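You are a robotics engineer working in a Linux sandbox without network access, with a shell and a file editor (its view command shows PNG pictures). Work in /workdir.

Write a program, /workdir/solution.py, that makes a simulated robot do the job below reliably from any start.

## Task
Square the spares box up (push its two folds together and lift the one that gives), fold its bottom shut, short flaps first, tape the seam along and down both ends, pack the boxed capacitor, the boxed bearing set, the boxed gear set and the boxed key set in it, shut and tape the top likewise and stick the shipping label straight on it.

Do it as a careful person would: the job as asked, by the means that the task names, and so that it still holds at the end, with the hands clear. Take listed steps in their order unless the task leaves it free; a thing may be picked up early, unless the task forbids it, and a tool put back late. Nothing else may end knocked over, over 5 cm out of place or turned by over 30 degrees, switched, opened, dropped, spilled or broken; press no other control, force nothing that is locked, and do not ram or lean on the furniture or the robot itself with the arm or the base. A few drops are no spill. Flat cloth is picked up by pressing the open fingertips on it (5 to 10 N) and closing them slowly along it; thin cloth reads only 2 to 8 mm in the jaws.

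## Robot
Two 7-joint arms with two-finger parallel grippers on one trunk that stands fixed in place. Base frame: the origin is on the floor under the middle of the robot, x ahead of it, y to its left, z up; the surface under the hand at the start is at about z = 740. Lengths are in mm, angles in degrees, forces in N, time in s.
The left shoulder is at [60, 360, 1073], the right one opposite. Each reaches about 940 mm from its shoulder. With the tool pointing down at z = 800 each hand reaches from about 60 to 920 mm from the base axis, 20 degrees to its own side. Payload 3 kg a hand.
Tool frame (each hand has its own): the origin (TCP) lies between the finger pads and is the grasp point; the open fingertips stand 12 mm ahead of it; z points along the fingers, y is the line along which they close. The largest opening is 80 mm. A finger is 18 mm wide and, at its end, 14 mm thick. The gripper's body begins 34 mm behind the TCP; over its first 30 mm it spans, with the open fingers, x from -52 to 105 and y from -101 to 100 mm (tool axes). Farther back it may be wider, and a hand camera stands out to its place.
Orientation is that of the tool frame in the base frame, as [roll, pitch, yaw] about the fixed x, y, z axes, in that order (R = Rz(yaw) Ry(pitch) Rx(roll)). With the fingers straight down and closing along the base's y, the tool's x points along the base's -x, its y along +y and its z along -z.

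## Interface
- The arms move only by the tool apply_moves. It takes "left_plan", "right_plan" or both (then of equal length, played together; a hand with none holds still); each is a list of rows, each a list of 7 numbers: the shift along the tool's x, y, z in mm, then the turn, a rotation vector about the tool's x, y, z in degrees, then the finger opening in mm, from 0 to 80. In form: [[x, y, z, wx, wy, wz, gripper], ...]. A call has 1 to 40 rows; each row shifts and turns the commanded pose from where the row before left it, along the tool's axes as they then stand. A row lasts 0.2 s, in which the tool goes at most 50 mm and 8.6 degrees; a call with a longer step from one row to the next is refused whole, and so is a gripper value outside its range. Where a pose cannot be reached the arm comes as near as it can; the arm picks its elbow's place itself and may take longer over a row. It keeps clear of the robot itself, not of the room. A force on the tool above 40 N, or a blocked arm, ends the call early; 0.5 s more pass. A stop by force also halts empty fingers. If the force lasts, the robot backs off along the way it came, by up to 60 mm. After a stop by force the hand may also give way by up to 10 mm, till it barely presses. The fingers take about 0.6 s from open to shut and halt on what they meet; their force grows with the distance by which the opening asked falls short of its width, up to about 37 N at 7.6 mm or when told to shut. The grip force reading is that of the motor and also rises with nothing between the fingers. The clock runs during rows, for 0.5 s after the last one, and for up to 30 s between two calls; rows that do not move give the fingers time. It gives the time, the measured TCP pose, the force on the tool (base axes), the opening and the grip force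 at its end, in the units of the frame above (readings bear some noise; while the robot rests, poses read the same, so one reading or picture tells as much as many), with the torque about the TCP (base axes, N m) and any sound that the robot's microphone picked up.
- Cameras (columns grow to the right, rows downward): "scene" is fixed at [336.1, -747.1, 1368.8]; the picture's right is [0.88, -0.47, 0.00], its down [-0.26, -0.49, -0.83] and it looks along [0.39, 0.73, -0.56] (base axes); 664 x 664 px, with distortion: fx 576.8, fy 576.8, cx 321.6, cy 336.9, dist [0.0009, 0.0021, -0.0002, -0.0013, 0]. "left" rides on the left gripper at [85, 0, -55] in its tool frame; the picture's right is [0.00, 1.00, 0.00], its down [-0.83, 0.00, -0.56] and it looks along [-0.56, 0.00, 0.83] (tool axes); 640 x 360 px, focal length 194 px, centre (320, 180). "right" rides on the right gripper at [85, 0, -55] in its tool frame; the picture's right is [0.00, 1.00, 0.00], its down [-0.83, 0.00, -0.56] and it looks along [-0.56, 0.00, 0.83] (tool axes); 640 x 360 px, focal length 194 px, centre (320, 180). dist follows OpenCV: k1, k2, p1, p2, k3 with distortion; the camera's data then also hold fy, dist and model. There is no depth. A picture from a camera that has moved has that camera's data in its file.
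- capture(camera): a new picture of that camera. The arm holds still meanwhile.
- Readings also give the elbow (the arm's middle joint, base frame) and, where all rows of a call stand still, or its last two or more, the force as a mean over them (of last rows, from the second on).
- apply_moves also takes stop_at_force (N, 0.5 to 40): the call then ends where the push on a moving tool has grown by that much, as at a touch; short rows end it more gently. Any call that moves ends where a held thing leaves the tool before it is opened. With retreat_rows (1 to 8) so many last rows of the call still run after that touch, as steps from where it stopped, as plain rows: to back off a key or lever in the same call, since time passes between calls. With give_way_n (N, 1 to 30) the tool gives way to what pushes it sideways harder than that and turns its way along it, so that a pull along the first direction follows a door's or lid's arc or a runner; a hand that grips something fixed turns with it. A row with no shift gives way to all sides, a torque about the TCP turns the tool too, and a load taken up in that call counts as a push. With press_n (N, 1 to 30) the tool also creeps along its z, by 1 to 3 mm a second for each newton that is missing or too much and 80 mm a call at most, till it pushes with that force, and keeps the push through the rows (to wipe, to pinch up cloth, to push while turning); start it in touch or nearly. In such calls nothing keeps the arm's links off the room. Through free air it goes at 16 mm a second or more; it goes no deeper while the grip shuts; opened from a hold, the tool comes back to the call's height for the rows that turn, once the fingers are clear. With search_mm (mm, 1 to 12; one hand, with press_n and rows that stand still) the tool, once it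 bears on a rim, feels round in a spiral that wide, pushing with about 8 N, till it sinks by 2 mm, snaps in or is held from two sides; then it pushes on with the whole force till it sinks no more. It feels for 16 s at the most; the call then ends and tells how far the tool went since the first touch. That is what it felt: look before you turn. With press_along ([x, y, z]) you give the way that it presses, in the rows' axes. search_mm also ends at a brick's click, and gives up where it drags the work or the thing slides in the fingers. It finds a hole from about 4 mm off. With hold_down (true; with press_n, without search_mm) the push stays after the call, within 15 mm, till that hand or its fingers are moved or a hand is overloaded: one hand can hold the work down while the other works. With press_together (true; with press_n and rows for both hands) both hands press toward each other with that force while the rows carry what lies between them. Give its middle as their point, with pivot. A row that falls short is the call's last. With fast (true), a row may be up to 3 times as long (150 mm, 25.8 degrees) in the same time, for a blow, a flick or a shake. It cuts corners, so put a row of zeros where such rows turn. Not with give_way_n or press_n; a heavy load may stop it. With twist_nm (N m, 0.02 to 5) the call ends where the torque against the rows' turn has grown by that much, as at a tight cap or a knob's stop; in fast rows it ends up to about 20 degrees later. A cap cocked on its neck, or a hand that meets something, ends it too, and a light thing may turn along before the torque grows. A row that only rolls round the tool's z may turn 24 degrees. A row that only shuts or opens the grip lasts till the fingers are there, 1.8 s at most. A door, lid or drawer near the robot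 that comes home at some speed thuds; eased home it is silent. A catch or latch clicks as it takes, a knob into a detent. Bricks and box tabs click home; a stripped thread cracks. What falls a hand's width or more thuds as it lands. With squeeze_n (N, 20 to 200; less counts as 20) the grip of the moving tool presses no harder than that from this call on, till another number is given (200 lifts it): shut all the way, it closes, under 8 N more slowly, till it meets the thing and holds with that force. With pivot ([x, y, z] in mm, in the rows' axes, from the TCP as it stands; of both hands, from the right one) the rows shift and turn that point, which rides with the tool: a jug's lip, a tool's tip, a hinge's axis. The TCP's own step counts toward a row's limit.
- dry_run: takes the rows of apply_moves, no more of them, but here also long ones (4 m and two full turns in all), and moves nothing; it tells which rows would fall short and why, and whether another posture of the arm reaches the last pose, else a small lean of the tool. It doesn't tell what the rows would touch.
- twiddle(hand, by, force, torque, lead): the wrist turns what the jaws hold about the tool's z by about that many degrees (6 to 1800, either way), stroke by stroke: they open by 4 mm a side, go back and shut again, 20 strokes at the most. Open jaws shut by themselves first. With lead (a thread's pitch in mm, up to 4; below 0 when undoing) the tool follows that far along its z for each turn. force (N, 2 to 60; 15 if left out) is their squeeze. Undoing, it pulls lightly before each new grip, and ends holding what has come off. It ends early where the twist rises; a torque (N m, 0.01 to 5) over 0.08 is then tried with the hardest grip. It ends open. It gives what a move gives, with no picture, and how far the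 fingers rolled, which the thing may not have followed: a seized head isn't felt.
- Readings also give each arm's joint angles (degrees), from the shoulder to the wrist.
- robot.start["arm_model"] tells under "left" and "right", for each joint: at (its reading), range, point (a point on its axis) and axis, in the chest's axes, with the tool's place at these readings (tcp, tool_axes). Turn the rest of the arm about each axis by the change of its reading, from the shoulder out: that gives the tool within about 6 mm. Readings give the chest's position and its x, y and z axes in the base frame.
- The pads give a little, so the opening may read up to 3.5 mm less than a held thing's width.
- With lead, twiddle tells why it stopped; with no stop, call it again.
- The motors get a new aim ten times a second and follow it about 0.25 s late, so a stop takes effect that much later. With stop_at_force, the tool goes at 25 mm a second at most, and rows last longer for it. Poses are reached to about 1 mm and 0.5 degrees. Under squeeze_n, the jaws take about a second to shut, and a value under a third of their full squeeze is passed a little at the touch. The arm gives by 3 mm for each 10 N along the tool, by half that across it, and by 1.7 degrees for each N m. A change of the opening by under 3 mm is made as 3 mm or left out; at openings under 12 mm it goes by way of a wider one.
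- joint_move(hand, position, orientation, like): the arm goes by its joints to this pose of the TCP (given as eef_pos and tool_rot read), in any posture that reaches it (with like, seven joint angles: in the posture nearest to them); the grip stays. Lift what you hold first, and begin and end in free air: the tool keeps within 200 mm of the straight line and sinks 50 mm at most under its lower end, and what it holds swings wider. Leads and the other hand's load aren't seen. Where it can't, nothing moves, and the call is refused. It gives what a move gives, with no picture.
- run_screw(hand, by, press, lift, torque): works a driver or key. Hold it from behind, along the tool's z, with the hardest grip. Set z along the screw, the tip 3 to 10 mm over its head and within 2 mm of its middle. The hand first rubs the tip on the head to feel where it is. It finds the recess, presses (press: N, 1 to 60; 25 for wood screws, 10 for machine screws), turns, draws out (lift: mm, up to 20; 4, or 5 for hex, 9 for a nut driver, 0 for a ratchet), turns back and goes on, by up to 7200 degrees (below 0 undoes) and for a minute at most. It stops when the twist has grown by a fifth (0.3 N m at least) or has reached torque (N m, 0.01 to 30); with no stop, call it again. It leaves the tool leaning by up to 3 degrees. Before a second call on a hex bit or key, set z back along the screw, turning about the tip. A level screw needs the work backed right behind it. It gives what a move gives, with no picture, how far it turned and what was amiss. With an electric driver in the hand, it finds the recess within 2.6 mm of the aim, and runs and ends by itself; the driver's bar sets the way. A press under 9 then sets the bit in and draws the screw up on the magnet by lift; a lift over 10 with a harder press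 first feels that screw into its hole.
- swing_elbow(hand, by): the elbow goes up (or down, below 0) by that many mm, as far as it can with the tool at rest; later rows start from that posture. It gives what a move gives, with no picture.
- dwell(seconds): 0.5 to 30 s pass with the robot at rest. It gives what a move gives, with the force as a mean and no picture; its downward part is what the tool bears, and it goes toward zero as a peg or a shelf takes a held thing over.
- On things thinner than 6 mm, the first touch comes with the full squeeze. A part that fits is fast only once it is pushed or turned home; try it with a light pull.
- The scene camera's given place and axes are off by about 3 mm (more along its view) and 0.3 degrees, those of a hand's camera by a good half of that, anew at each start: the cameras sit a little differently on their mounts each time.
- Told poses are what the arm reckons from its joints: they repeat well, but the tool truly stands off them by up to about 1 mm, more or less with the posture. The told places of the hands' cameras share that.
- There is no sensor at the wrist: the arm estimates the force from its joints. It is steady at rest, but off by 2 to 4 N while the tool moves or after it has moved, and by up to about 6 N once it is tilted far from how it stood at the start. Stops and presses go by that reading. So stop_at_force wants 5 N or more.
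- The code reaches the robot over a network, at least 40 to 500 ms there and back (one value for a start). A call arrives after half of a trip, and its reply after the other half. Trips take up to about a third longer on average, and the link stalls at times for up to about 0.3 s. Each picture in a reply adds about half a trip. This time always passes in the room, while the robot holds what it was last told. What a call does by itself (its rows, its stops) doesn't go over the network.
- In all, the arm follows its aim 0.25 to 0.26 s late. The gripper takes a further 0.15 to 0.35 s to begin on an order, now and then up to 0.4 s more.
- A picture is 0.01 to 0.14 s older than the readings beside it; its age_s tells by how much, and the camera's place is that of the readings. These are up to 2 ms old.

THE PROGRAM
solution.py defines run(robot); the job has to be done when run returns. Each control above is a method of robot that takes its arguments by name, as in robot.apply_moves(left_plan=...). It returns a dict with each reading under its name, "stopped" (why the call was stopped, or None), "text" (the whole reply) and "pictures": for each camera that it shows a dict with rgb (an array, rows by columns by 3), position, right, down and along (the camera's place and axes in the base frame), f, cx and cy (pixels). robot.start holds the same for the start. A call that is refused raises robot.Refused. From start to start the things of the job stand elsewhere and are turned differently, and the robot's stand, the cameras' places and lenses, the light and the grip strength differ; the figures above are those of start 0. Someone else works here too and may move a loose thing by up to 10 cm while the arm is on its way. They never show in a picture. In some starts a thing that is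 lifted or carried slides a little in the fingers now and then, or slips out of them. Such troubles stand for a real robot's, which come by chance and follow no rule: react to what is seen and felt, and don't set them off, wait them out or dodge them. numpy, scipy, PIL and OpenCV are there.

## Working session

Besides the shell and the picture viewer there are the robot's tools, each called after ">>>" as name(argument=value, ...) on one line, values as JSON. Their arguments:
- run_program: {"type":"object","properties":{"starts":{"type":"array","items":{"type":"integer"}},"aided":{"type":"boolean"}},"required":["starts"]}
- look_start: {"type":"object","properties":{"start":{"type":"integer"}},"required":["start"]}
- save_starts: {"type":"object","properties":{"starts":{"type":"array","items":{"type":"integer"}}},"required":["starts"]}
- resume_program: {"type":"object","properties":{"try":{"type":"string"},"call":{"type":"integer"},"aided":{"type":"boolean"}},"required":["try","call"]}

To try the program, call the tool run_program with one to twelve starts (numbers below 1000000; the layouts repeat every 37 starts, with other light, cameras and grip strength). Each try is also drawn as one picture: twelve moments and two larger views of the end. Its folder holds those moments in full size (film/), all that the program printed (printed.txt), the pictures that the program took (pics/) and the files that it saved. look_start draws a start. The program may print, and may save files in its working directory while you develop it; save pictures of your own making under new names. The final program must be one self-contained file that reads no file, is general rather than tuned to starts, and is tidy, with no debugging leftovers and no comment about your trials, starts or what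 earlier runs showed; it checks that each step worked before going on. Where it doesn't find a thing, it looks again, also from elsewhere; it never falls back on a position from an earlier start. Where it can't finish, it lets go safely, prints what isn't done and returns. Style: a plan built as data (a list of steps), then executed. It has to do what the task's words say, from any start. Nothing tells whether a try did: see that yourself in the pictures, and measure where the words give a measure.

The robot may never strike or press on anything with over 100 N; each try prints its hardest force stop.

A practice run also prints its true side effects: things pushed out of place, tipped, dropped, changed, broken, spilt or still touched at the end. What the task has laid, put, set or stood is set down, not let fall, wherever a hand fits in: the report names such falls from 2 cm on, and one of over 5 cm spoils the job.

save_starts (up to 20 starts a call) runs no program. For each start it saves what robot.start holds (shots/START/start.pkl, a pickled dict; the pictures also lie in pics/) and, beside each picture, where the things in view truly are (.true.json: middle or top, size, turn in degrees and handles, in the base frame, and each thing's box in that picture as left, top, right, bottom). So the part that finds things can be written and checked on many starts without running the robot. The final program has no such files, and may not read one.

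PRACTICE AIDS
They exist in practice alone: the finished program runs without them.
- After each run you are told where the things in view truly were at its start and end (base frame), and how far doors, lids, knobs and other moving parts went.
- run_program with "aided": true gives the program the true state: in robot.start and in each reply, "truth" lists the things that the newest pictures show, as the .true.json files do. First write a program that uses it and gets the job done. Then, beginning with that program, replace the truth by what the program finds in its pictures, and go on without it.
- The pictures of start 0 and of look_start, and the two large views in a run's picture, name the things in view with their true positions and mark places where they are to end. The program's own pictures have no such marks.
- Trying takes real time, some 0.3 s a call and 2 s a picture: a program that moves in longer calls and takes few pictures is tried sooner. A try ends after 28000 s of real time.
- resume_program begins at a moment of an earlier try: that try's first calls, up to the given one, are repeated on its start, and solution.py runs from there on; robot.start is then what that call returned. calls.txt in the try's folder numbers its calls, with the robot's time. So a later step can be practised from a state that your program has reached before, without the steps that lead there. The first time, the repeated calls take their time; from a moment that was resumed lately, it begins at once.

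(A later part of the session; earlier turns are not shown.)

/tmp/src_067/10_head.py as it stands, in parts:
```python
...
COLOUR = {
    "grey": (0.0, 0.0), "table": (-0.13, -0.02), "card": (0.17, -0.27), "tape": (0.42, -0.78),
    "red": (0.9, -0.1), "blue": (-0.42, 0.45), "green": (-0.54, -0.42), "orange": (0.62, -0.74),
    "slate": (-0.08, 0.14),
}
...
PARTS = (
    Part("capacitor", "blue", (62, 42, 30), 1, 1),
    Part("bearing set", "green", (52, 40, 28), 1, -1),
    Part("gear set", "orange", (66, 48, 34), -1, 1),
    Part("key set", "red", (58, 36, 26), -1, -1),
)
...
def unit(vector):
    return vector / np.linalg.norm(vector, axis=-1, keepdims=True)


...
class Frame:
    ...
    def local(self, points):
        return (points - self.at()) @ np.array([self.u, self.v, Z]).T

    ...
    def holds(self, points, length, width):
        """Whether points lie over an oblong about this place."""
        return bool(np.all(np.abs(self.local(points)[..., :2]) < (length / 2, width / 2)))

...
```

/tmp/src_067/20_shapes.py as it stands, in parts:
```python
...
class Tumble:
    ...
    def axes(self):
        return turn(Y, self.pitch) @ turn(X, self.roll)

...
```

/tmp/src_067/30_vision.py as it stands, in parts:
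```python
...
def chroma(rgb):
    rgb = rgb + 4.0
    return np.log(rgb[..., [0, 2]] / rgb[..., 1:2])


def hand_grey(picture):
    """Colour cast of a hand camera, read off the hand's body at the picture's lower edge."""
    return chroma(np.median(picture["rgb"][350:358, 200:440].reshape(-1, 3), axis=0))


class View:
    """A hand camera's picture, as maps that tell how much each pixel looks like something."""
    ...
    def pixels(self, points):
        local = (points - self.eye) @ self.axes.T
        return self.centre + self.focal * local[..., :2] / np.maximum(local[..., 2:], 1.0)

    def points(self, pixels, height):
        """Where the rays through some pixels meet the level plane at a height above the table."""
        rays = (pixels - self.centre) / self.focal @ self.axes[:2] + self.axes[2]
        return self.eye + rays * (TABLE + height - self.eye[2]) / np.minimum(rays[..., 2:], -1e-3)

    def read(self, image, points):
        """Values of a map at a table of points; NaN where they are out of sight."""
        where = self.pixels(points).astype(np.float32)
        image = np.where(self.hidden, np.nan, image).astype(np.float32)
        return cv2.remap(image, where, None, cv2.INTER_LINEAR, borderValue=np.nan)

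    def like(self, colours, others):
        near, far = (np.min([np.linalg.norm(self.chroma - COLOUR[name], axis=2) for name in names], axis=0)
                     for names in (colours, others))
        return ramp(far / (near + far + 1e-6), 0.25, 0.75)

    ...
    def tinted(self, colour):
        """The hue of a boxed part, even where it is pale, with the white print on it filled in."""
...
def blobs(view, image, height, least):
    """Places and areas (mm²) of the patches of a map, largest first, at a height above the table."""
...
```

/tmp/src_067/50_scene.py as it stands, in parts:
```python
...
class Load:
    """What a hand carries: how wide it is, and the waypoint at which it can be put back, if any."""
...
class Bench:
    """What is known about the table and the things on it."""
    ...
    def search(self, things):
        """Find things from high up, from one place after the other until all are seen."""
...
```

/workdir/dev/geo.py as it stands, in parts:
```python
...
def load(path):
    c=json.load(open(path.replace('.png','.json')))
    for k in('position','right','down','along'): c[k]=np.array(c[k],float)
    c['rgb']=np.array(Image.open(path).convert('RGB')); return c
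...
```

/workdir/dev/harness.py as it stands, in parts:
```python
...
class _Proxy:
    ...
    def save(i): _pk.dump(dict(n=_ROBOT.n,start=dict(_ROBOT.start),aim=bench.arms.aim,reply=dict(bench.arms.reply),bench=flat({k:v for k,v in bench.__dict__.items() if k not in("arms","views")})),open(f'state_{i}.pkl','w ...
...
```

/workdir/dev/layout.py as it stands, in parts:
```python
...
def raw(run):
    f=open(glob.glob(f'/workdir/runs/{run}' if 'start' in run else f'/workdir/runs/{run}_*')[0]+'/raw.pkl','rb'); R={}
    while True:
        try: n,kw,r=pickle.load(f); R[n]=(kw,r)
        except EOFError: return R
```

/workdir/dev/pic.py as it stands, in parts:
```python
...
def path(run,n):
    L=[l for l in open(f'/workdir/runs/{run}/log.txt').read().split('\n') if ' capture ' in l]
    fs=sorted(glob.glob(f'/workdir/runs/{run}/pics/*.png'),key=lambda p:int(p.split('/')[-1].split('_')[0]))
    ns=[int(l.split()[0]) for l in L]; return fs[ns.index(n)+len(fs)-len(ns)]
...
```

```bash
cd /workdir && awk '/^== 12/,/^== 13/' runs/067_start19/log.txt | grep -v "fit " | sed -E 's/\| r .*w[0-9.]+//' | cut -c1-200; cat dev/pic.py
```

```text
== 12 pack the capacitor
191 t416.0 apply_moves cross:750<travel:772<park:786 | l [ 536.   214.8 1109.7] F[-0.8 -0.7 -0.3] w79.6 
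192 t419.7 apply_moves cross:750<travel:772<peer:791 | l [610.3 383.1 931.2] F[-1.3 -0.3 -0.3] w79.6 
193 t419.7 capture look:671<peer:792<see_part:961 left
194 t423.2 apply_moves cross:750<travel:772<peer:791 | l [724.6 414.6 903.8] F[ 0.4  0.5 -0.4] w79.6 
195 t423.2 capture look:671<peer:792<see_part:961 left
196 t425.0 apply_moves take_part:1700<pack:1731<outcome:1896 | l [722.6 415.8 818.5] F[-0.8  0.  -0.1] w65.7 
197 t427.1 apply_moves take:873<take_part:1702<pack:1731 | l [723.1 415.8 794.9] F[-0.7 -1.2  1.6] w65.8  STOP stopped in row 7 (left hand): the force on the tool changed by as much as was asked; the 
      >> stopped in row 7 (left hand): the force on the tool changed by as much as was asked; the commanded pose now lies on the row's line, as far along as the tool got
198 t428.3 apply_moves grip:723<get_clear:1882<outcome:1901 | l [722.6 416.  794.6] F[ 0.6 -1.   1.9] w65.7 
199 t429.2 apply_moves get_clear:1886<outcome:1901<attempt:1907 | l [724.1 414.4 823.7] F[-1.5  0.  -0.9] w65.7 
200 t431.0 apply_moves rise:734<get_clear:1887<outcome:1901 | l [ 723.8  412.7 1059.7] F[-1.2  0.9 -1.9] w65.7 
201 t434.1 apply_moves cross:750<travel:772<peer:791 | l [ 534.4  213.7 1107.8] F[-0.3  0.4 -0.5] w79.6 
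202 t434.1 capture look:671<peer:792<views_of:905 left
203 t434.1 capture look:671<peer:792<views_of:905 right
204 t437.5 apply_moves cross:750<travel:772<park:786 | l [ 534.2  213.7 1107.9] F[-0.6 -0.5  0. ] w79.6 
205 t441.2 apply_moves cross:750<travel:772<peer:791 | l [610.1 384.3 931.5] F[-1.1 -1.3 -0.9] w79.6 
206 t441.2 capture look:671<peer:792<see_part:961 left
207 t444.7 apply_moves cross:750<travel:772<peer:791 | l [676.4 395.6 904.1] F[-0.1 -0.7  0.4] w79.6 
208 t444.7 capture look:671<peer:792<see_part:961 left
209 t446.6 apply_moves fetch_part:1678<take_part:1697<pack:1731 | l [692.9 383.9 815.3] F[ 0.9 -0.4 -0.4] w75.8 
210 t448.9 apply_moves fetch_part:1679<take_part:1697<pack:1731 | l [693.8 383.6 799. ] F[-0.6 -0.2 -0.4] w75.8  STOP stopped in row 8 (left hand): the force on the tool changed by as much as was aske
      >> stopped in row 8 (left hand): the force on the tool changed by as much as was asked; the commanded pose now lies on the row's line, as far along as the tool got
211 t452.4 apply_moves grip:723<fetch_part:1680<take_part:1697 | l [692.9 383.4 799.1] F[-1.   0.1 -0.1] w0.0 
212 t454.2 apply_moves grip:723<get_clear:1882<outcome:1901 | l [692.9 383.4 799.3] F[-0.3  0.5 -0.1] w43.9 
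213 t455.2 apply_moves get_clear:1886<outcome:1901<attempt:1907 | l [695.6 382.3 828.9] F[-0.7 -0.8 -0.3] w43.9 
214 t456.9 apply_moves rise:734<get_clear:1887<outcome:1901 | l [ 693.7  382.3 1060.4] F[ 0.2  0.7 -1.6] w43.9 
215 t459.9 apply_moves cross:750<travel:772<peer:791 | l [ 534.1  214.9 1108.4] F[-1.4 -0.1  0.2] w80.0 
216 t459.9 capture look:671<peer:792<views_of:905 left
217 t459.9 capture look:671<peer:792<views_of:905 right
218 t463.4 apply_moves cross:750<travel:772<park:786 | l [ 534.3  215.1 1108.3] F[-0.2  0.6 -0.5] w80.0 
219 t467.3 apply_moves cross:750<travel:772<peer:791 | l [610.4 384.  931.3] F[0.  0.8 0.2] w80.0 
220 t467.3 capture look:671<peer:792<see_part:961 left
221 t470.8 apply_moves cross:750<travel:772<peer:791 | l [677.6 395.5 905. ] F[-1.8 -1.6  0. ] w80.0 
222 t470.8 capture look:671<peer:792<see_part:961 left
223 t472.6 apply_moves fetch_part:1678<take_part:1697<pack:1731 | l [693.  383.2 815.5] F[ 1.5 -0.6  0.4] w75.9 
224 t474.7 apply_moves fetch_part:1679<take_part:1697<pack:1731 | l [693.3 383.9 799.2] F[-0.8 -0.6  2. ] w75.9  STOP stopped in row 8 (left hand): the force on the tool changed by as much as was aske
      >> stopped in row 8 (left hand): the force on the tool changed by as much as was asked; the commanded pose now lies on the row's line, as far along as the tool got
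225 t478.3 apply_moves grip:723<fetch_part:1680<take_part:1697 | l [693.2 383.7 799. ] F[-1.5 -0.4 -1. ] w0.0 
226 t479.8 apply_moves grip:723<get_clear:1882<outcome:1901 | l [693.2 383.7 799. ] F[-1.5 -0.4 -0.9] w44.2 
227 t480.8 apply_moves get_clear:1886<outcome:1901<attempt:1907 | l [695.  382.2 828.2] F[ 0.2 -0.4 -1.4] w44.2 
228 t482.6 apply_moves rise:734<get_clear:1887<outcome:1901 | l [ 694.   381.9 1059.3] F[-1.  -0.9 -0.5] w44.2 
229 t485.7 apply_moves cross:750<travel:772<peer:791 | l [ 534.8  215.5 1108.8] F[-1.4  1.2 -0.3] w80.0 
230 t485.7 capture look:671<peer:792<views_of:905 left
231 t485.7 capture look:671<peer:792<views_of:905 right
232 t489.1 apply_moves cross:750<travel:772<park:786 | l [ 534.9  215.4 1108.7] F[-1.3 -0.8 -0.9] w80.0 
233 t492.9 apply_moves cross:750<travel:772<peer:791 | l [610.8 383.8 931. ] F[-1.4 -1.8 -0.3] w80.0 
234 t492.9 capture look:671<peer:792<see_part:961 left
235 t496.4 apply_moves cross:750<travel:772<peer:791 | l [677.1 394.8 903.7] F[-1.5 -0.7 -1. ] w80.0 
236 t496.4 capture look:671<peer:792<see_part:961 left
237 t498.1 apply_moves fetch_part:1678<take_part:1697<pack:1731 | l [692.4 383.3 815.6] F[-0.1 -0.5 -2.3] w76.0 
238 t500.2 apply_moves fetch_part:1679<take_part:1697<pack:1731 | l [692.  383.4 799.1] F[-0.9 -0.6  1.6] w76.0  STOP stopped in row 7 (left hand): the force on the tool changed by as much as was aske
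      >> stopped in row 7 (left hand): the force on the tool changed by as much as was asked; the commanded pose now lies on the row's line, as far along as the tool got
239 t503.9 apply_moves grip:723<fetch_part:1680<take_part:1697 | l [692.2 383.9 799. ] F[ 0.5  0.5 -1.1] w0.0 
240 t505.5 apply_moves grip:723<get_clear:1882<outcome:1901 | l [692.2 383.9 799. ] F[ 0.5  0.6 -1.2] w44.2 
241 t506.5 apply_moves get_clear:1886<outcome:1901<attempt:1907 | l [694.  382.6 828.4] F[ 0.4  1.6 -1.1] w44.2 
242 t508.2 apply_moves rise:734<get_clear:1887<outcome:1901 | l [ 693.1  381.6 1060.7] F[ 0.  -0.7 -1.1] w44.2 
243 t511.3 apply_moves cross:750<travel:772<peer:791 | l [ 533.5  217.2 1109.2] F[-1.4  0.3 -0.9] w80.0 
244 t511.3 capture look:671<peer:792<views_of:905 left
245 t511.3 capture look:671<peer:792<views_of:905 right
246 t514.6 apply_moves cross:750<travel:772<park:786 | l [ 533.6  217.2 1109.4] F[-0.5  0.3  0.7] w80.0 
247 t518.4 apply_moves cross:750<travel:772<peer:791 | l [611.8 382.5 931.7] F[-0.4 -0.9 -1.6] w80.0 
248 t518.4 capture look:671<peer:792<see_part:961 left
249 t521.9 apply_moves cross:750<travel:772<peer:791 | l [676.1 395.2 903.1] F[-0.4 -0.5  0. ] w80.0 
250 t521.9 capture look:671<peer:792<see_part:961 left
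251 t523.7 apply_moves fetch_part:1678<take_part:1697<pack:1731 | l [693.1 383.8 816.3] F[0.2 0.6 0. ] w76.0 
252 t525.9 apply_moves fetch_part:1679<take_part:1697<pack:1731 | l [693.9 384.5 799.2] F[-0.4 -0.6  1.6] w76.0  STOP stopped in row 8 (left hand): the force on the tool changed by as much as was aske
      >> stopped in row 8 (left hand): the force on the tool changed by as much as was asked; the commanded pose now lies on the row's line, as far along as the tool got
253 t529.8 apply_moves grip:723<fetch_part:1680<take_part:1697 | l [693.9 384.4 799.1] F[ 0.   0.7 -0.6] w0.0 
254 t531.7 apply_moves grip:723<get_clear:1882<outcome:1901 | l [693.9 384.4 799.1] F[ 0.1  0.8 -0.5] w44.5 
255 t532.6 apply_moves get_clear:1886<outcome:1901<attempt:1907 | l [695.1 382.8 829.3] F[-1.8  0.5 -1. ] w44.5 
256 t534.4 apply_moves rise:734<get_clear:1887<outcome:1901 | l [ 694.3  382.3 1060. ] F[-0.5 -0.3 -0.6] w44.5 
257 t537.5 apply_moves cross:750<travel:772<peer:791 | l [ 533.1  216.6 1108.6] F[-1.3 -0.2  0.4] w80.0 
258 t537.5 capture look:671<peer:792<views_of:905 left
259 t537.5 capture look:671<peer:792<views_of:905 right
"""pic.py RUN call call ... -> v/a.png (2 columns)"""
import sys,glob
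from PIL import Image
def path(run,n):
    L=[l for l in open(f'/workdir/runs/{run}/log.txt').read().split('\n') if ' capture ' in l]
    fs=sorted(glob.glob(f'/workdir/runs/{run}/pics/*.png'),key=lambda p:int(p.split('/')[-1].split('_')[0]))
    ns=[int(l.split()[0]) for l in L]; return fs[ns.index(n)+len(fs)-len(ns)]
if __name__=='__main__':
    fs=[]; run=None
    for a in sys.argv[1:]:
        if 'start' in a: run=a
        else: fs.append(path(run,int(a)))
    s=Image.new('RGB',(1280,360*((len(fs)+1)//2)))
    for i,f in enumerate(fs): im=Image.open(f); im.thumbnail((640,360)); s.paste(im,(i%2*640,i//2*360))
    s.save('/workdir/v/a.png')
```

```bash
cd /workdir && python3 dev/pic.py 067_start19 193 195 206 208 067_start0 257 258
```

```text
(no output)
```

View /workdir/v/a.png

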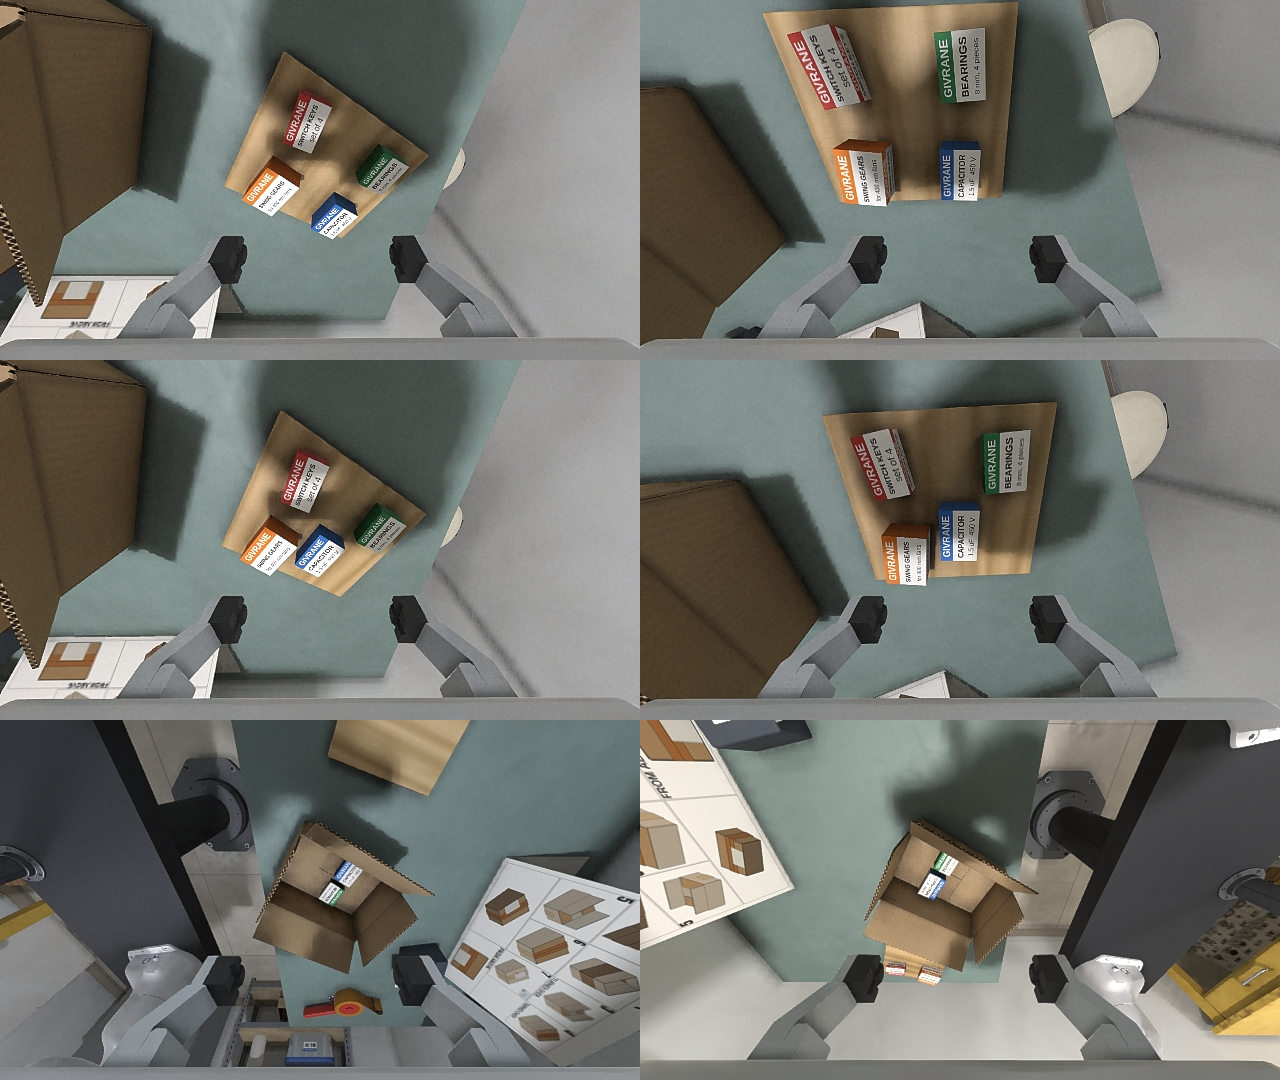

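```bash
cd /workdir && cat dev/layout.py | head -40; ls runs/067_start0/pics | tail -3; cat > dev/vw.py <<'E'
"""view(run, call) -> View, using the sources"""
import sys,glob,json,pickle; sys.path.insert(0,'/workdir/dev')
import numpy as np
from PIL import Image
from layout import raw,start,truth
from pic import path
exec(''.join(open(f).read() for f in sorted(glob.glob('/workdir/src/*.py'))))
def picture(f):
    j=json.load(open(f[:-4]+'.json')); j['rgb']=np.array(Image.open(f).convert('RGB')); return j
_R={}
def view(run,n):
    f=path(run,n); hand='left' if 'left' in f.split('/')[-1] else 'right'
    if run not in _R: _R[run]=raw(run),pickle.load(open(f'/workdir/runs/{run}/state_0.pkl','rb'))['start']
    R,S=_R[run]; w=R[max(k for k in R if k<=n)][1][hand+'_width']
    return View(picture(f),hand_grey(S['pictures'][hand]),w)
def state(run,i):
    st=pickle.load(open(f'/workdir/runs/{run}/state_{i}.pkl','rb'))
    def back(v): return Load(*v[1:]) if isinstance(v,tuple) and v[:1]==('Load',) else globals()[v[0]](*v[1:]) if isinstance(v,tuple) and v[:1] in(('Frame',),('Form',),('Stance',)) else {k:back(x) for k,x in v.items()} if isinstance(v,dict) else v
    class R: start=st['start']
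    b=Bench(R); b.__dict__.update(back(st['bench'])); b.arms.aim=st['aim']; b.arms.reply=st['reply']; return b
E
cat > /tmp/a.py <<'E'
exec(open('/workdir/dev/vw.py').read())
b=state('067_start0',15); print(b.box); ims=[]
for n in (257,258):
    v=view('067_start0',n); t=v.tinted('orange'); ims.append(np.dstack([t*255]*3).astype(np.uint8))
    for bl in blobs(v,t,30,100): print(n,v.pixels(bl).round(),b.box.local(v.points(v.pixels(bl),np.array([[30],[105]]))).round())
Image.fromarray(np.hstack(ims)).save('/workdir/v/a.png')
E
python3 /tmp/a.py
```

```text
import sys; sys.path.insert(0,'/workdir/dev'); from vis import *
exec(''.join(open(f).read() for f in sorted(glob.glob('/workdir/src/[4-8]*.py'))))
def start(s): return pickle.load(open(f'/workdir/shots/{s}/start.pkl','rb'))
def fr(t,by=0): return Frame(*t['centre'][:2],t['yaw']+by)
def views(s):
    S=start(s); return {h:View(S['pictures'][h],hand_grey(S['pictures'][h]),80) for h in HANDS}
class _R: pass
def bench_of(s):
    L=pickle.load(open('/workdir/dev/layouts.pkl','rb'))[s]; r=_R(); r.start=start(s); b=Bench(r); b.edge=L['edge']
    b.places={k:Frame(*v) for k,v in L.items() if k!='edge'}; return b
def raw(run):
    f=open(glob.glob(f'/workdir/runs/{run}' if 'start' in run else f'/workdir/runs/{run}_*')[0]+'/raw.pkl','rb'); R={}
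    while True:
        try: n,kw,r=pickle.load(f); R[n]=(kw,r)
        except EOFError: return R
497_left.png
498_right.json
498_right.png
Frame(x=np.float64(554.9668556718364), y=np.float64(-27.382073746800952), yaw=np.float64(-31.758735043950754))
257 [353. 282.] [[ 358. -392.   30.]
 [ 264. -286.  105.]]
257 [287. 173.] [[-73. -87.  30.]
 [-84. -39. 105.]]
257 [550. 230.] [[678. 145.  30.]
 [523. 149. 105.]]
257 [547. 315.] [[1288. -147.   30.]
 [1017.  -88.  105.]]
257 [470. 240.] [[517.  -8.  30.]
 [393.  25. 105.]]
257 [508. 192.] [[434. 159.  30.]
 [326. 160. 105.]]
257 [335. 190.] [[ 56. -68.  30.]
 [ 20. -23. 105.]]
257 [281. 291.] [[ 155. -602.   30.]
 [ 100. -456.  105.]]
258 [31. 23.] [[499.  23.  30.]
 [421. -17. 105.]]
258 [ 92. 127.] [[421. 174.  30.]
 [358. 105. 105.]]
258 [636. 156.] [[-627. -396.   30.]
 [-491. -357.  105.]]
258 [280. 250.] [[-88. 343.  30.]
 [-55. 242. 105.]]
```

```bash
cd /workdir && cat > /tmp/b.py <<'E'
exec(open('/workdir/dev/vw.py').read())
import re,os
data=[]
for d in sorted(glob.glob('runs/067_*')+glob.glob('runs/066_*')+glob.glob('runs/057_*')):
    run=d.split('/')[-1]; L=open(d+'/log.txt').read()
    for i in range(11,16):
        m=re.search(rf'^== {i} .*?(?=^== {i+1} )',L,re.S|re.M)
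        if not m or not os.path.exists(d+f'/state_{i+1}.pkl'): continue
        ns=[int(l.split()[0]) for l in m.group(0).split('\n') if ' capture ' in l][-2:]
        try: b=state(run,i+1)
        except Exception as e: continue
        inside=[k<=i-12 and not(run=='067_start0' and k==2) for k in range(4)]
        data.append((run,i,b.box,[view(run,n) for n in ns],inside))
print(len(data))
rows=[]
for run,i,box,vs,inside in data:
    for k,p in enumerate(PARTS):
        found=[]
        for v in vs:
            t=v.tinted(p.colour); white=v.like(['grey'],['table','card','slate','tape',p.colour])
            mask=((t>0.6)&~v.hidden).astype(np.uint8); n,lab,st,cen=cv2.connectedComponentsWithStats(mask)
            for j in range(1,n):
                pt=v.points(cen[j],30); area=st[j,4]*((pt-v.eye)@v.axes[2]/v.focal)**2
                if area<100 or st[j,4]<=8: continue
                if not box.holds(v.points(cen[j],np.array([[30],[105]])),220,160): continue
                x,y=cen[j].round().astype(int); top=np.percentile(v.light[y-40:y+40,x-40:x+40],90)
                hue=unit(np.array(COLOUR[p.colour])); sat=np.percentile((v.chroma@hue)[lab==j],75)
                found.append((round(area),round(float(np.median(v.light[lab==j])-top),2),round(float(sat),2),round(float(white[y-9:y+10,x-9:x+10].mean()),2)))
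        rows.append((p.colour,inside[k],run,i,found))
pickle.dump(rows,open('/tmp/rows.pkl','wb'))
for c,ins,run,i,f in rows:
    if bool(f)!=ins: print(c,ins,run,i,f)
for c in('blue','green','orange','red'):
    P=[max(f,key=lambda a:a[3]) for cc,ins,_,_,f in rows if cc==c and ins and f]; print(c,len(P),np.min(P,axis=0),np.median(P,axis=0))
E
python3 /tmp/b.py
```

```text
109
orange False 057_start14 11 [(1941, -1.15, 0.53, 0.05)]
orange False 057_start14 12 [(620, -1.38, 0.53, 0.04)]
orange False 057_start14 13 [(741, -1.25, 0.51, 0.04)]
orange False 057_start15 12 [(139, -1.24, 0.52, 0.01)]
orange True 057_start15 14 []
orange True 057_start15 15 []
orange False 057_start18 11 [(114, -1.38, 0.54, 0.02)]
orange False 057_start18 12 [(532, -1.51, 0.55, 0.03)]
orange False 057_start31 11 [(875, -1.36, 0.56, 0.04)]
orange False 057_start4 12 [(385, -1.27, 0.57, 0.06)]
orange False 066_start0 11 [(163, -1.47, 0.57, 0.03)]
orange False 066_start0 12 [(331, -1.46, 0.56, 0.02)]
orange False 066_start0 13 [(101, -1.75, 0.57, 0.01)]
orange False 066_start1 11 [(276, -1.49, 0.56, 0.04)]
orange False 066_start1 13 [(128, -1.65, 0.61, 0.03)]
orange False 066_start6 11 [(641, -1.38, 0.57, 0.05)]
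orange False 066_start7 11 [(646, -1.25, 0.56, 0.04)]
orange False 066_start7 13 [(696, -1.21, 0.54, 0.04)]
orange False 066_start8 12 [(198, -1.36, 0.58, 0.05)]
orange False 066_start8 13 [(254, -1.32, 0.57, 0.07)]
orange False 067_start0 11 [(335, -1.08, 0.54, 0.04), (549, -1.22, 0.55, 0.03)]
orange False 067_start0 12 [(703, -1.13, 0.57, 0.05), (198, -1.48, 0.59, 0.03)]
orange False 067_start0 14 [(239, -1.59, 0.62, 0.09)]
orange False 067_start0 15 [(132, -1.87, 0.7, 0.28), (149, -1.78, 0.55, 0.02)]
orange False 067_start11 13 [(167, -1.73, 0.65, 0.03)]
orange False 067_start12 12 [(198, -1.3, 0.57, 0.04), (218, -1.31, 0.62, 0.04), (745, -1.45, 0.55, 0.03)]
orange False 067_start12 13 [(1214, -1.45, 0.57, 0.03)]
orange False 067_start13 11 [(825, -1.13, 0.52, 0.03), (190, -1.44, 0.54, 0.03)]
orange False 067_start13 12 [(370, -1.26, 0.52, 0.02)]
orange False 067_start13 13 [(465, -1.23, 0.51, 0.02), (327, -1.21, 0.58, 0.05), (603, -1.49, 0.53, 0.03)]
orange False 067_start19 11 [(482, -1.34, 0.53, 0.02)]
orange False 067_start20 11 [(146, -1.43, 0.57, 0.06)]
orange False 067_start20 12 [(131, -1.4, 0.56, 0.06)]
orange False 067_start20 13 [(161, -1.45, 0.59, 0.07)]
orange False 067_start22 11 [(104, -0.98, 0.48, 0.01)]
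orange False 067_start22 13 [(151, -1.3, 0.54, 0.03)]
orange False 067_start24 12 [(152, -1.3, 0.53, 0.03)]
orange False 067_start24 13 [(129, -1.4, 0.58, 0.04), (162, -1.41, 0.51, 0.02)]
orange False 067_start25 11 [(629, -1.32, 0.61, 0.06)]
orange False 067_start3 11 [(269, -0.91, 0.54, 0.02), (186, -1.39, 0.52, 0.02), (1253, -1.01, 0.5, 0.01)]
orange False 067_start3 12 [(226, -0.94, 0.51, 0.02), (109, -1.14, 0.53, 0.01), (159, -1.01, 0.5, 0.01), (397, -1.09, 0.5, 0.02)]
orange False 067_start3 13 [(434, -1.32, 0.6, 0.03), (202, -1.02, 0.52, 0.01), (125, -1.29, 0.57, 0.01), (112, -1.47, 0.51, 0.01)]
orange False 067_start9 11 [(104, -1.4, 0.58, 0.03)]
blue 86 [101.   -1.3   0.4   0.2] [381.   -0.5   0.5   0.3]
green 64 [102.   -0.9   0.3   0.3] [397.   -0.4   0.4   0.4]
orange 38 [101.   -1.9   0.6   0.1] [347.   -1.1   0.9   0.5]
red 20 [383.   -0.8   0.3   0.1] [592.5  -0.3   0.5   0.5]
```

```bash
cd /workdir && python3 - <<'E'
import pickle,numpy as np
rows=pickle.load(open('/tmp/rows.pkl','rb'))
for c,ins,run,i,f in rows:
    if c=='orange' and ins and f: print(run,i,sorted(f,key=lambda a:-a[2])[:2])
E
grep -n "tinted" src/*.py
```

```text
057_start14 14 [(677, -1.18, 1.05, 0.08), (347, -1.36, 0.87, 0.18)]
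057_start14 15 [(642, -1.3, 1.05, 0.09), (126, -0.62, 0.81, 0.27)]
057_start18 14 [(775, -1.41, 0.9, 0.49), (129, -0.34, 0.61, 0.39)]
057_start18 15 [(139, -1.14, 0.89, 0.57), (129, -1.58, 0.86, 0.25)]
057_start31 14 [(1019, -1.35, 0.94, 0.42), (336, -0.77, 0.76, 0.5)]
057_start31 15 [(736, -1.07, 0.76, 0.44), (348, -0.84, 0.73, 0.51)]
057_start4 14 [(588, -1.07, 1.07, 0.12), (481, -1.45, 1.02, 0.26)]
066_start0 14 [(645, -1.14, 1.15, 0.1), (707, -1.29, 0.96, 0.24)]
066_start1 14 [(936, -1.41, 0.99, 0.44), (1099, -1.77, 0.6, 0.06)]
066_start1 15 [(245, -0.92, 0.84, 0.52), (234, -0.94, 0.71, 0.28)]
066_start2 14 [(587, -1.17, 1.12, 0.09), (265, -1.43, 0.89, 0.24)]
066_start2 15 [(659, -1.22, 1.1, 0.12), (108, -1.14, 0.9, 0.34)]
066_start6 14 [(691, -1.4, 1.09, 0.3), (704, -1.99, 0.74, 0.03)]
066_start6 15 [(613, -1.66, 0.93, 0.5), (974, -1.89, 0.71, 0.04)]
066_start7 14 [(566, -1.1, 1.15, 0.13), (701, -1.31, 0.95, 0.27)]
066_start7 15 [(612, -1.12, 1.09, 0.13), (347, -0.47, 0.84, 0.25)]
066_start8 14 [(1084, -1.33, 0.98, 0.43)]
066_start8 15 [(752, -0.6, 0.68, 0.5)]
067_start11 14 [(507, -1.06, 1.02, 0.13), (3870, -1.51, 0.65, 0.07)]
067_start11 15 [(593, -1.05, 0.96, 0.12), (230, -1.74, 0.65, 0.03)]
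067_start12 14 [(414, -1.33, 0.81, 0.26), (246, -1.81, 0.68, 0.11)]
067_start12 15 [(161, -1.01, 0.92, 0.43), (331, -1.98, 0.68, 0.03)]
067_start13 14 [(903, -1.29, 1.07, 0.45), (834, -1.13, 0.55, 0.05)]
067_start13 15 [(511, -1.89, 1.02, 0.47), (268, -0.82, 0.62, 0.42)]
067_start20 14 [(1195, -1.29, 0.92, 0.38), (130, -1.16, 0.79, 0.52)]
067_start20 15 [(1008, -1.29, 0.8, 0.41), (101, -0.42, 0.62, 0.55)]
067_start22 14 [(403, -1.41, 0.91, 0.27), (241, -1.02, 0.64, 0.34)]
067_start22 15 [(228, -1.13, 0.94, 0.52), (276, -0.97, 0.64, 0.42)]
067_start23 14 [(339, -1.5, 0.86, 0.28), (206, -1.9, 0.54, 0.13)]
067_start23 15 [(108, -0.79, 0.84, 0.57)]
067_start24 14 [(826, -0.98, 1.1, 0.12), (577, -1.35, 0.94, 0.25)]
067_start24 15 [(883, -1.07, 1.04, 0.13), (263, -0.52, 0.97, 0.19)]
067_start25 14 [(403, -1.38, 0.93, 0.26), (312, -0.65, 0.75, 0.5)]
067_start25 15 [(136, -1.07, 0.91, 0.58), (327, -0.82, 0.72, 0.54)]
067_start3 14 [(495, -1.44, 1.12, 0.26), (541, -1.19, 1.09, 0.14)]
067_start3 15 [(639, -1.19, 1.1, 0.14), (495, -1.81, 1.05, 0.47)]
067_start9 14 [(558, -1.35, 0.92, 0.31), (364, -0.31, 0.62, 0.49)]
067_start9 15 [(372, -1.67, 0.93, 0.37), (203, -0.31, 0.64, 0.46)]
src/30_vision.py:61:    def tinted(self, colour):
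src/30_vision.py:79:        return smoothed(np.maximum(self.like(["grey", colour], others), self.tinted(colour)))
src/50_scene.py:149:        for blob in blobs(view, view.tinted(part.colour), 35, 50)[:5]:
src/80_pack.py:102:            for view in bench.views for blob in blobs(view, view.tinted(part.colour), 30, 100)]
```

```bash
cd /workdir && awk '/^== 21/,/^== 22/' runs/067_start22/log.txt | grep -v "fit " | cut -c1-210 | head -48; echo; awk '/^== 7/,/^== 8/' runs/067_start13/log.txt | grep -v "fit " | cut -c1-210 | head -14; echo; awk '/^== 23/,/^== 24/' runs/067_start20/log.txt | grep -v "fit " | sed -E 's/\| l [^|]*//' | cut -c1-170 | head -40
```

```text
== 21 tape the top
336 t756.2 apply_moves cross:750<travel:772<shut_flaps:1550 | l [542.2 -45.9 967. ] F[-0.7  0.6  2.5] w79.4 | r [ 469.1 -440.1 1100.1] F[0.7 0.7 1.1] w80.0
337 t758.0 apply_moves shut_flaps:1551<tape_seam:1611<outcome:1896 | l [542.6 -46.2 886. ] F[-2.   1.9  5.3] w79.7 | r [ 469.1 -440.2 1100. ] F[0.8 0.3 1.5] w80.0
338 t759.1 apply_moves shut_flaps:1552<tape_seam:1611<outcome:1896 | l [543.2 -47.  873.6] F[-1.2  2.1 10.1] w59.5 | r [ 469.1 -440.2 1100.1] F[0.8 0.4 1.5] w80.0
339 t761.0 apply_moves shut_flaps:1553<tape_seam:1611<outcome:1896 | l [543.3 -47.9 859.2] F[ 0.9  0.7 13.2] w58.3 | r [ 468.9 -440.3 1100.1] F[0.9 0.3 1.5] w80.0
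340 t765.0 apply_moves cross:750<travel:772<peer:791 | l [543.3 -47.7 858.9] F[ 0.   0.9 13.9] w58.6 | r [ 625.4 -559.9  898.3] F[1.  1.2 1.3] w80.0
341 t765.0 capture look:671<peer:792<see:929 right
342 t766.7 apply_moves take_gun:1398<tape_seam:1612<outcome:1896 | l [543.3 -47.7 858.9] F[ 1.   0.7 13.1] w58.6 | r [ 598.3 -560.   823. ] F[ 1.8 -0.1  1.8] w56.1
343 t769.9 apply_moves take:873<take_gun:1399<tape_seam:1612 | l [543.3 -47.7 858.9] F[ 1.1  0.3 12.7] w58.6 | r [ 607.3 -560.1  767.5] F[-0.5 -0.3  1.7] w56.1
344 t771.7 apply_moves grip:723<take:875<take_gun:1399 | l [543.3 -47.7 858.9] F[ 1.4  0.4 12.4] w58.6 | r [ 607.5 -559.8  767.6] F[0.4 1.  1.7] w22.0
345 t771.7 capture look:671<handle_pixels:1405<bring_gun:1558 right
346 t774.5 apply_moves bring_gun:1559<tape_seam:1615<outcome:1896 | l [543.3 -47.7 858.9] F[ 1.6  0.2 11.8] w58.6 | r [ 607.4 -559.8  917.6] F[-1.2  0.4 -4.2] w22.0
347 t781.5 apply_moves bring_gun:1560<tape_seam:1615<outcome:1896 | l [543.3 -47.7 858.9] F[ 1.3 -0.2 12.4] w58.6 | r [ 793.8  -27.3 1068.4] F[ 0.4 -6.1  4. ] w22.0
348 t781.5 capture look:671<handle_pixels:1405<bring_gun:1561 right
349 t783.1 apply_moves roll:1518<bring_gun:1564<tape_seam:1615 | l [543.3 -47.7 858.9] F[ 0.3  0.7 13.1] w58.6 | r [809.4 -25.2 981.8] F[ 1.2 -6.1  4.3] w22.0
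350 t784.7 apply_moves roll:1518<hover:1522<far_end:1567 | l [543.3 -47.7 858.9] F[ 0.9  0.7 12.8] w58.6 | r [802.6 -25.9 964.6] F[ 0.4 -5.1  3.7] w22.0
351 t786.4 apply_moves roll:1518<lay:1534<far_end:1568 | l [543.3 -47.7 858.9] F[ 0.9  0.5 12.8] w58.6 | r [792.5 -27.1 965. ] F[ 1.2 -5.2  3.8] w22.0
352 t787.8 apply_moves roll:1518<lay:1534<far_end:1568 | l [543.3 -47.7 858.9] F[ 0.8  0.5 12.8] w58.6 | r [789.3 -27.9 964.8] F[ 2.4 -6.   3. ] w22.0
353 t789.2 apply_moves roll:1518<lay:1534<far_end:1568 | l [543.3 -47.7 858.9] F[ 0.6  0.8 12.9] w58.6 | r [786.6 -27.6 965.3] F[ 4.7 -5.   2.7] w22.0
354 t791.0 apply_moves roll:1518<lay:1534<far_end:1568 | l [543.3 -47.7 858.9] F[ 0.8  0.6 12.8] w58.6 | r [786.1 -28.1 977.1] F[ 4.9 -5.6  3. ] w22.0
355 t792.8 apply_moves roll:1518<lay:1534<far_end:1568 | l [543.3 -47.7 858.9] F[ 0.8  0.8 13. ] w58.6 | r [784.5 -28.  989.5] F[ 3.6 -4.7  3.9] w22.3
356 t794.6 apply_moves roll:1518<lay:1534<far_end:1568 | l [543.3 -47.7 858.9] F[ 0.8  0.8 12.8] w58.6 | r [ 783.   -27.8 1001.5] F[ 4.2 -4.7  3.9] w22.3
357 t796.0 apply_moves roll:1518<lay:1534<far_end:1568 | l [543.3 -47.7 858.9] F[ 0.6  0.9 12.9] w58.6 | r [ 780.9  -27.9 1001.8] F[ 5.  -5.4  2.8] w22.3
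      >> heard: rip
358 t798.6 apply_moves roll:1518<hover:1522<far_end:1569 | l [543.3 -47.7 858.9] F[ 0.9  0.7 12.7] w58.6 | r [ 766.3  -28.9 1029.1] F[ 0.3 -5.2  3.1] w22.0
359 t800.2 apply_moves roll:1518<lay:1534<seam:1578 | l [543.3 -47.7 858.9] F[ 1.   0.6 12.7] w58.6 | r [ 765.7  -28.9 1021.6] F[ 0.3 -5.2  2.8] w22.0
360 t801.6 apply_moves roll:1518<lay:1534<seam:1578 | l [543.3 -47.7 858.8] F[ 1.   0.6 12.7] w58.6 | r [ 766.2  -28.5 1019.4] F[ 0.9 -5.7  4. ] w22.0
361 t803.0 apply_moves roll:1518<lay:1534<seam:1578 | l [543.3 -47.7 858.7] F[ 1.6 -0.1 12.3] w58.6 | r [ 766.2  -28.4 1018.6] F[ 1.4 -4.9  9.8] w22.0
      >> heard: rip
362 t805.0 apply_moves roll:1518<lay:1534<seam:1578 | l [543.1 -47.5 858.9] F[ 1.6 -0.2 12.1] w58.6 | r [ 743.3  -30.6 1018.3] F[ 1.6 -5.5 10. ] w22.0
      >> heard: rip
363 t807.2 apply_moves roll:1518<lay:1534<seam:1578 | l [543.1 -47.5 858.9] F[ 1.6 -0.1 12.1] w58.6 | r [ 719.3  -32.2 1018.3] F[ 1.7 -6.3 10.6] w22.0
      >> heard: rip
364 t812.2 apply_moves seam:1579<tape_seam:1615<outcome:1896 | l [619.5  23.5 869.4] F[-0.8  2.8  2.8] w69.8 | r [ 718.5  -32.8 1018.1] F[ 2.  -4.7 11.7] w22.0
365 t814.1 apply_moves seam:1580<tape_seam:1615<outcome:1896 | l [618.8  23.5 859.9] F[-5.1  3.8 19.9] w69.8 | r [ 718.4  -32.8 1018.1] F[ 2.1 -5.3 11.9] w22.0
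366 t816.3 apply_moves roll:1518<lay:1534<seam:1582 | l [618.8  23.5 859.9] F[-5.   3.7 19.6] w69.8 | r [ 694.2  -35.2 1023.9] F[ 1.1 -4.8 12.9] w22.0
367 t819.1 apply_moves roll:1518<lay:1534<seam:1582 | l [618.8  23.5 859.9] F[-5.1  3.6 20. ] w69.8 | r [ 651.8  -37.7 1029.1] F[ 2.9 -6.5 10.6] w22.0
      >> heard: rip
368 t821.9 apply_moves roll:1518<lay:1534<seam:1582 | l [618.8  23.5 859.9] F[-4.9  3.6 20. ] w69.8 | r [ 609.1  -41.2 1030.6] F[-0.1 -6.4  9.9] w22.0
      >> heard: rip
369 t824.7 apply_moves roll:1518<lay:1534<seam:1582 | l [618.9  23.5 859.9] F[-5.1  3.7 20.1] w69.8 | r [ 566.7  -44.1 1028.3] F[ 2.  -5.8 10.3] w22.0
      >> heard: rip
370 t827.5 apply_moves roll:1518<lay:1534<seam:1582 | l [618.9  23.5 859.9] F[-5.   3.4 20. ] w69.8 | r [ 524.8  -46.8 1023.2] F[ 1.1 -5.  10.3] w22.0
      >> heard: rip
371 t830.3 apply_moves roll:1518<lay:1534<seam:1582 | l [618.9  23.5 859.9] F[-5.   3.4 20. ] w69.8 | r [ 483.2  -50.2 1015.1] F[ 0.5 -7.2  6.7] w22.0
      >> heard: rip
372 t831.7 apply_moves roll:1518<lay:1534<seam:1582 | l [618.9  23.5 859.9] F[-4.8  3.6 19.9] w69.8 | r [ 482.7  -50.2 1014.3] F[ 0.8 -6.2 10.1] w22.0
373 t834.3 apply_moves roll:1518<lay:1534<seam:1582 | l [618.9  23.5 859.9] F[-4.9  3.6 20. ] w69.8 | r [ 443.   -53.4 1002.9] F[ 0.9 -4.9 10.7] w22.0

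== 7 fold the second long bottom flap
78 t191.7 apply_moves cross:750<travel:772<fold_left_flap:1366 | l [ 692.    17.6 1053.2] F[ 1.2 -0.3  1.4] w50.0 | r [ 632.3 -167.8 1038.8] F[ 0.6 -0.2  1.2] w50.0
79 t193.5 apply_moves fold_left_flap:1367<outcome:1896<attempt:1907 | l [677.9 -25.  938.5] F[ 0.2 -0.8  1.3] w50.0 | r [ 633.5 -167.9  988.8] F[ 1.  -0.1  0.5] w50.0
80 t194.8 apply_moves fold_left_flap:1368<outcome:1896<attempt:1907 | l [674.1 -38.2 931.7] F[ 2.6 -1.   1. ] w50.0 | r [ 633.5 -168.1  988.7] F[ 1.  -0.4  0.5] w50.0
81 t196.7 apply_moves fold_left_flap:1369<outcome:1896<attempt:1907 | l [674.2 -37.7 931.3] F[ 1.7 -0.4  0.8] w50.0 | r [ 633.7 -167.5  942.9] F[3.7 0.6 5.7] w49.6
82 t198.9 apply_moves fold_left_flap:1370<outcome:1896<attempt:1907 | l [673.9 -37.4 931.5] F[ 1.8 -0.4  0.6] w50.0 | r [ 634.  -166.2  929.9] F[-0.1  4.2  9.6] w49.7
83 t205.6 apply_moves fold_left_flap:1371<outcome:1896<attempt:1907 | l [660.8 -91.7 958.4] F[0.  4.1 1.3] w50.0 | r [ 634.  -173.3  928.9] F[ 0.  -3.   4.3] w49.8 STOP stopped in row 31 (left hand): the force 
      >> stopped in row 31 (left hand): the force on the tool passed its limit at 42 N (the readings are from after the stop); the commanded pose is now the measured one
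84 t206.9 apply_moves grip:723<get_clear:1882<outcome:1901 | l [660.9 -91.4 958.4] F[1.1 4.1 1.7] w50.0 | r [ 634.1 -173.   928.8] F[-0.4 -3.1  4.6] w49.8
85 t208.2 apply_moves grip:723<get_clear:1882<outcome:1901 | l [660.9 -91.5 958.4] F[1.  4.  1.6] w50.0 | r [ 634.1 -173.   928.8] F[-0.3 -3.   4.6] w49.8
86 t209.4 apply_moves get_clear:1886<outcome:1901<attempt:1907 | l [666.2 -70.2 974.8] F[ 2.  -2.   0.3] w50.0 | r [ 634.4 -170.7  929.3] F[1.8 0.8 4.1] w49.8
87 t210.5 apply_moves rise:734<get_clear:1887<outcome:1901 | l [ 666.3  -70.9 1059.5] F[-0.7 -1.  -1. ] w50.0 | r [ 634.3 -170.4  929.2] F[1.2 1.  4.2] w49.8
88 t211.6 apply_moves get_clear:1886<outcome:1901<attempt:1907 | l [ 666.4  -70.8 1059.5] F[-1.3 -1.2 -0.9] w50.0 | r [ 633.8 -171.1  958.7] F[0.5 1.2 0.3] w50.0
89 t212.9 apply_moves rise:734<get_clear:1887<outcome:1901 | l [ 666.5  -71.  1059.4] F[ 0.3 -1.3  0. ] w50.0 | r [ 634.  -172.1 1062.3] F[0.8 0.1 0.4] w50.0

== 23 peel the label off
412 t1028.8 apply_moves cross:750<travel:772<park:786 | r [ 473.  -440.8 1102.5] F[-1.7  1.4 -1.3] w80.0
413 t1031.9 joint_move swing:739<travel:771<peer:791 | r [ 758.1 -414.3  995.6] F[-0.1 -1.   0.8] w80.0
414 t1033.7 apply_moves cross:750<travel:772<peer:791 | r [ 757.8 -343.6  944.8] F[-0.8 -1.6  0. ] w80.0
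415 t1033.7 capture look:671<peer:792<see:929 right
416 t1036.1 apply_moves take_label:1778<outcome:1896<attempt:1907 | r [ 773.6 -342.1  870.7] F[-1.  -2.6  0.5] w36.0
417 t1039.5 apply_moves take_label:1779<outcome:1896<attempt:1907 | r [ 801.9 -341.6  816. ] F[-0.9 -1.  -0.6] w36.0
418 t1041.2 apply_moves take_label:1783<outcome:1896<attempt:1907 | r [ 802.  -341.4  818.4] F[-0.4 -1.9 -0.4] w22.0
419 t1043.4 apply_moves take_label:1783<outcome:1896<attempt:1907 | r [ 804.2 -341.8  824.7] F[-0.5 -1.4  0.3] w14.2
420 t1045.5 apply_moves take_label:1783<outcome:1896<attempt:1907 | r [ 806.9 -342.1  831.5] F[-1.3 -1.4 -1. ] w6.7
421 t1046.9 apply_moves take_label:1783<outcome:1896<attempt:1907 | r [ 810.2 -342.   837.7] F[-0.1  0.5 -1.4] w0.3 STOP stopped in row 3 (right hand): the force on the t
      >> stopped in row 3 (right hand): the force on the tool passed its limit at 40 N (the readings are from after the stop); the commanded pose is now the measured one
422 t1048.9 apply_moves grip:723<get_clear:1882<outcome:1901 | r [ 810.5 -342.2  837.7] F[ 0.1  1.2 -0.9] w44.1
423 t1050.1 apply_moves get_clear:1886<outcome:1901<attempt:1907 | r [ 789.  -341.5  859.5] F[ 0.1 -0.4 -1.4] w44.1
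424 t1051.8 apply_moves rise:734<get_clear:1887<outcome:1901 | r [ 789.4 -342.   995.4] F[ 0.1 -2.2 -1.3] w44.1
425 t1051.8 capture look:671<is_label_taken:1790<outcome:1896 right
426 t1053.8 apply_moves cross:750<travel:772<park:786 | r [ 789.4 -342.2  995.1] F[-0.5 -2.2 -1.3] w44.1
427 t1055.5 apply_moves cross:750<travel:772<peer:791 | r [ 760.2 -341.5  944.7] F[-1.6 -2.9 -1.8] w80.0
428 t1055.5 capture look:671<peer:792<see:929 right
429 t1057.8 apply_moves take_label:1778<outcome:1896<attempt:1907 | r [ 776.5 -341.7  869.9] F[-0.4 -2.3 -0.3] w35.7
430 t1061.3 apply_moves take_label:1779<outcome:1896<attempt:1907 | r [ 804.  -341.8  816.5] F[-1.  -0.3  0. ] w35.7
431 t1062.5 apply_moves take_label:1783<outcome:1896<attempt:1907 | r [ 804.1 -341.2  818.5] F[-1.1 -0.2 -1.1] w21.8
432 t1064.8 apply_moves take_label:1783<outcome:1896<attempt:1907 | r [ 806.4 -342.2  824.8] F[ 1.6 -0.8 -1.8] w13.6
433 t1066.4 apply_moves take_label:1783<outcome:1896<attempt:1907 | r [ 809.1 -341.9  831.9] F[ 0.1 -2.  -2.3] w5.2
434 t1067.8 apply_moves take_label:1783<outcome:1896<attempt:1907 | r [ 810.6 -342.   836.8] F[ 2.  -0.8  1.2] w0.3
435 t1069.1 apply_moves take_label:1783<outcome:1896<attempt:1907 | r [ 809.7 -341.4  837.2] F[-0.1  0.  -1.5] w0.3
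436 t1072.1 apply_moves take_label:1785<outcome:1896<attempt:1907 | r [ 809.9 -341.5  889.5] F[-0.8 -0.3 -3. ] w0.3
437 t1075.1 apply_moves take_label:1786<outcome:1896<attempt:1907 | r [ 773.6 -341.2  994.9] F[-2.3 -1.2 -0.3] w0.3
438 t1075.1 capture look:671<is_label_taken:1790<outcome:1896 right
== 24 stick the label on
```

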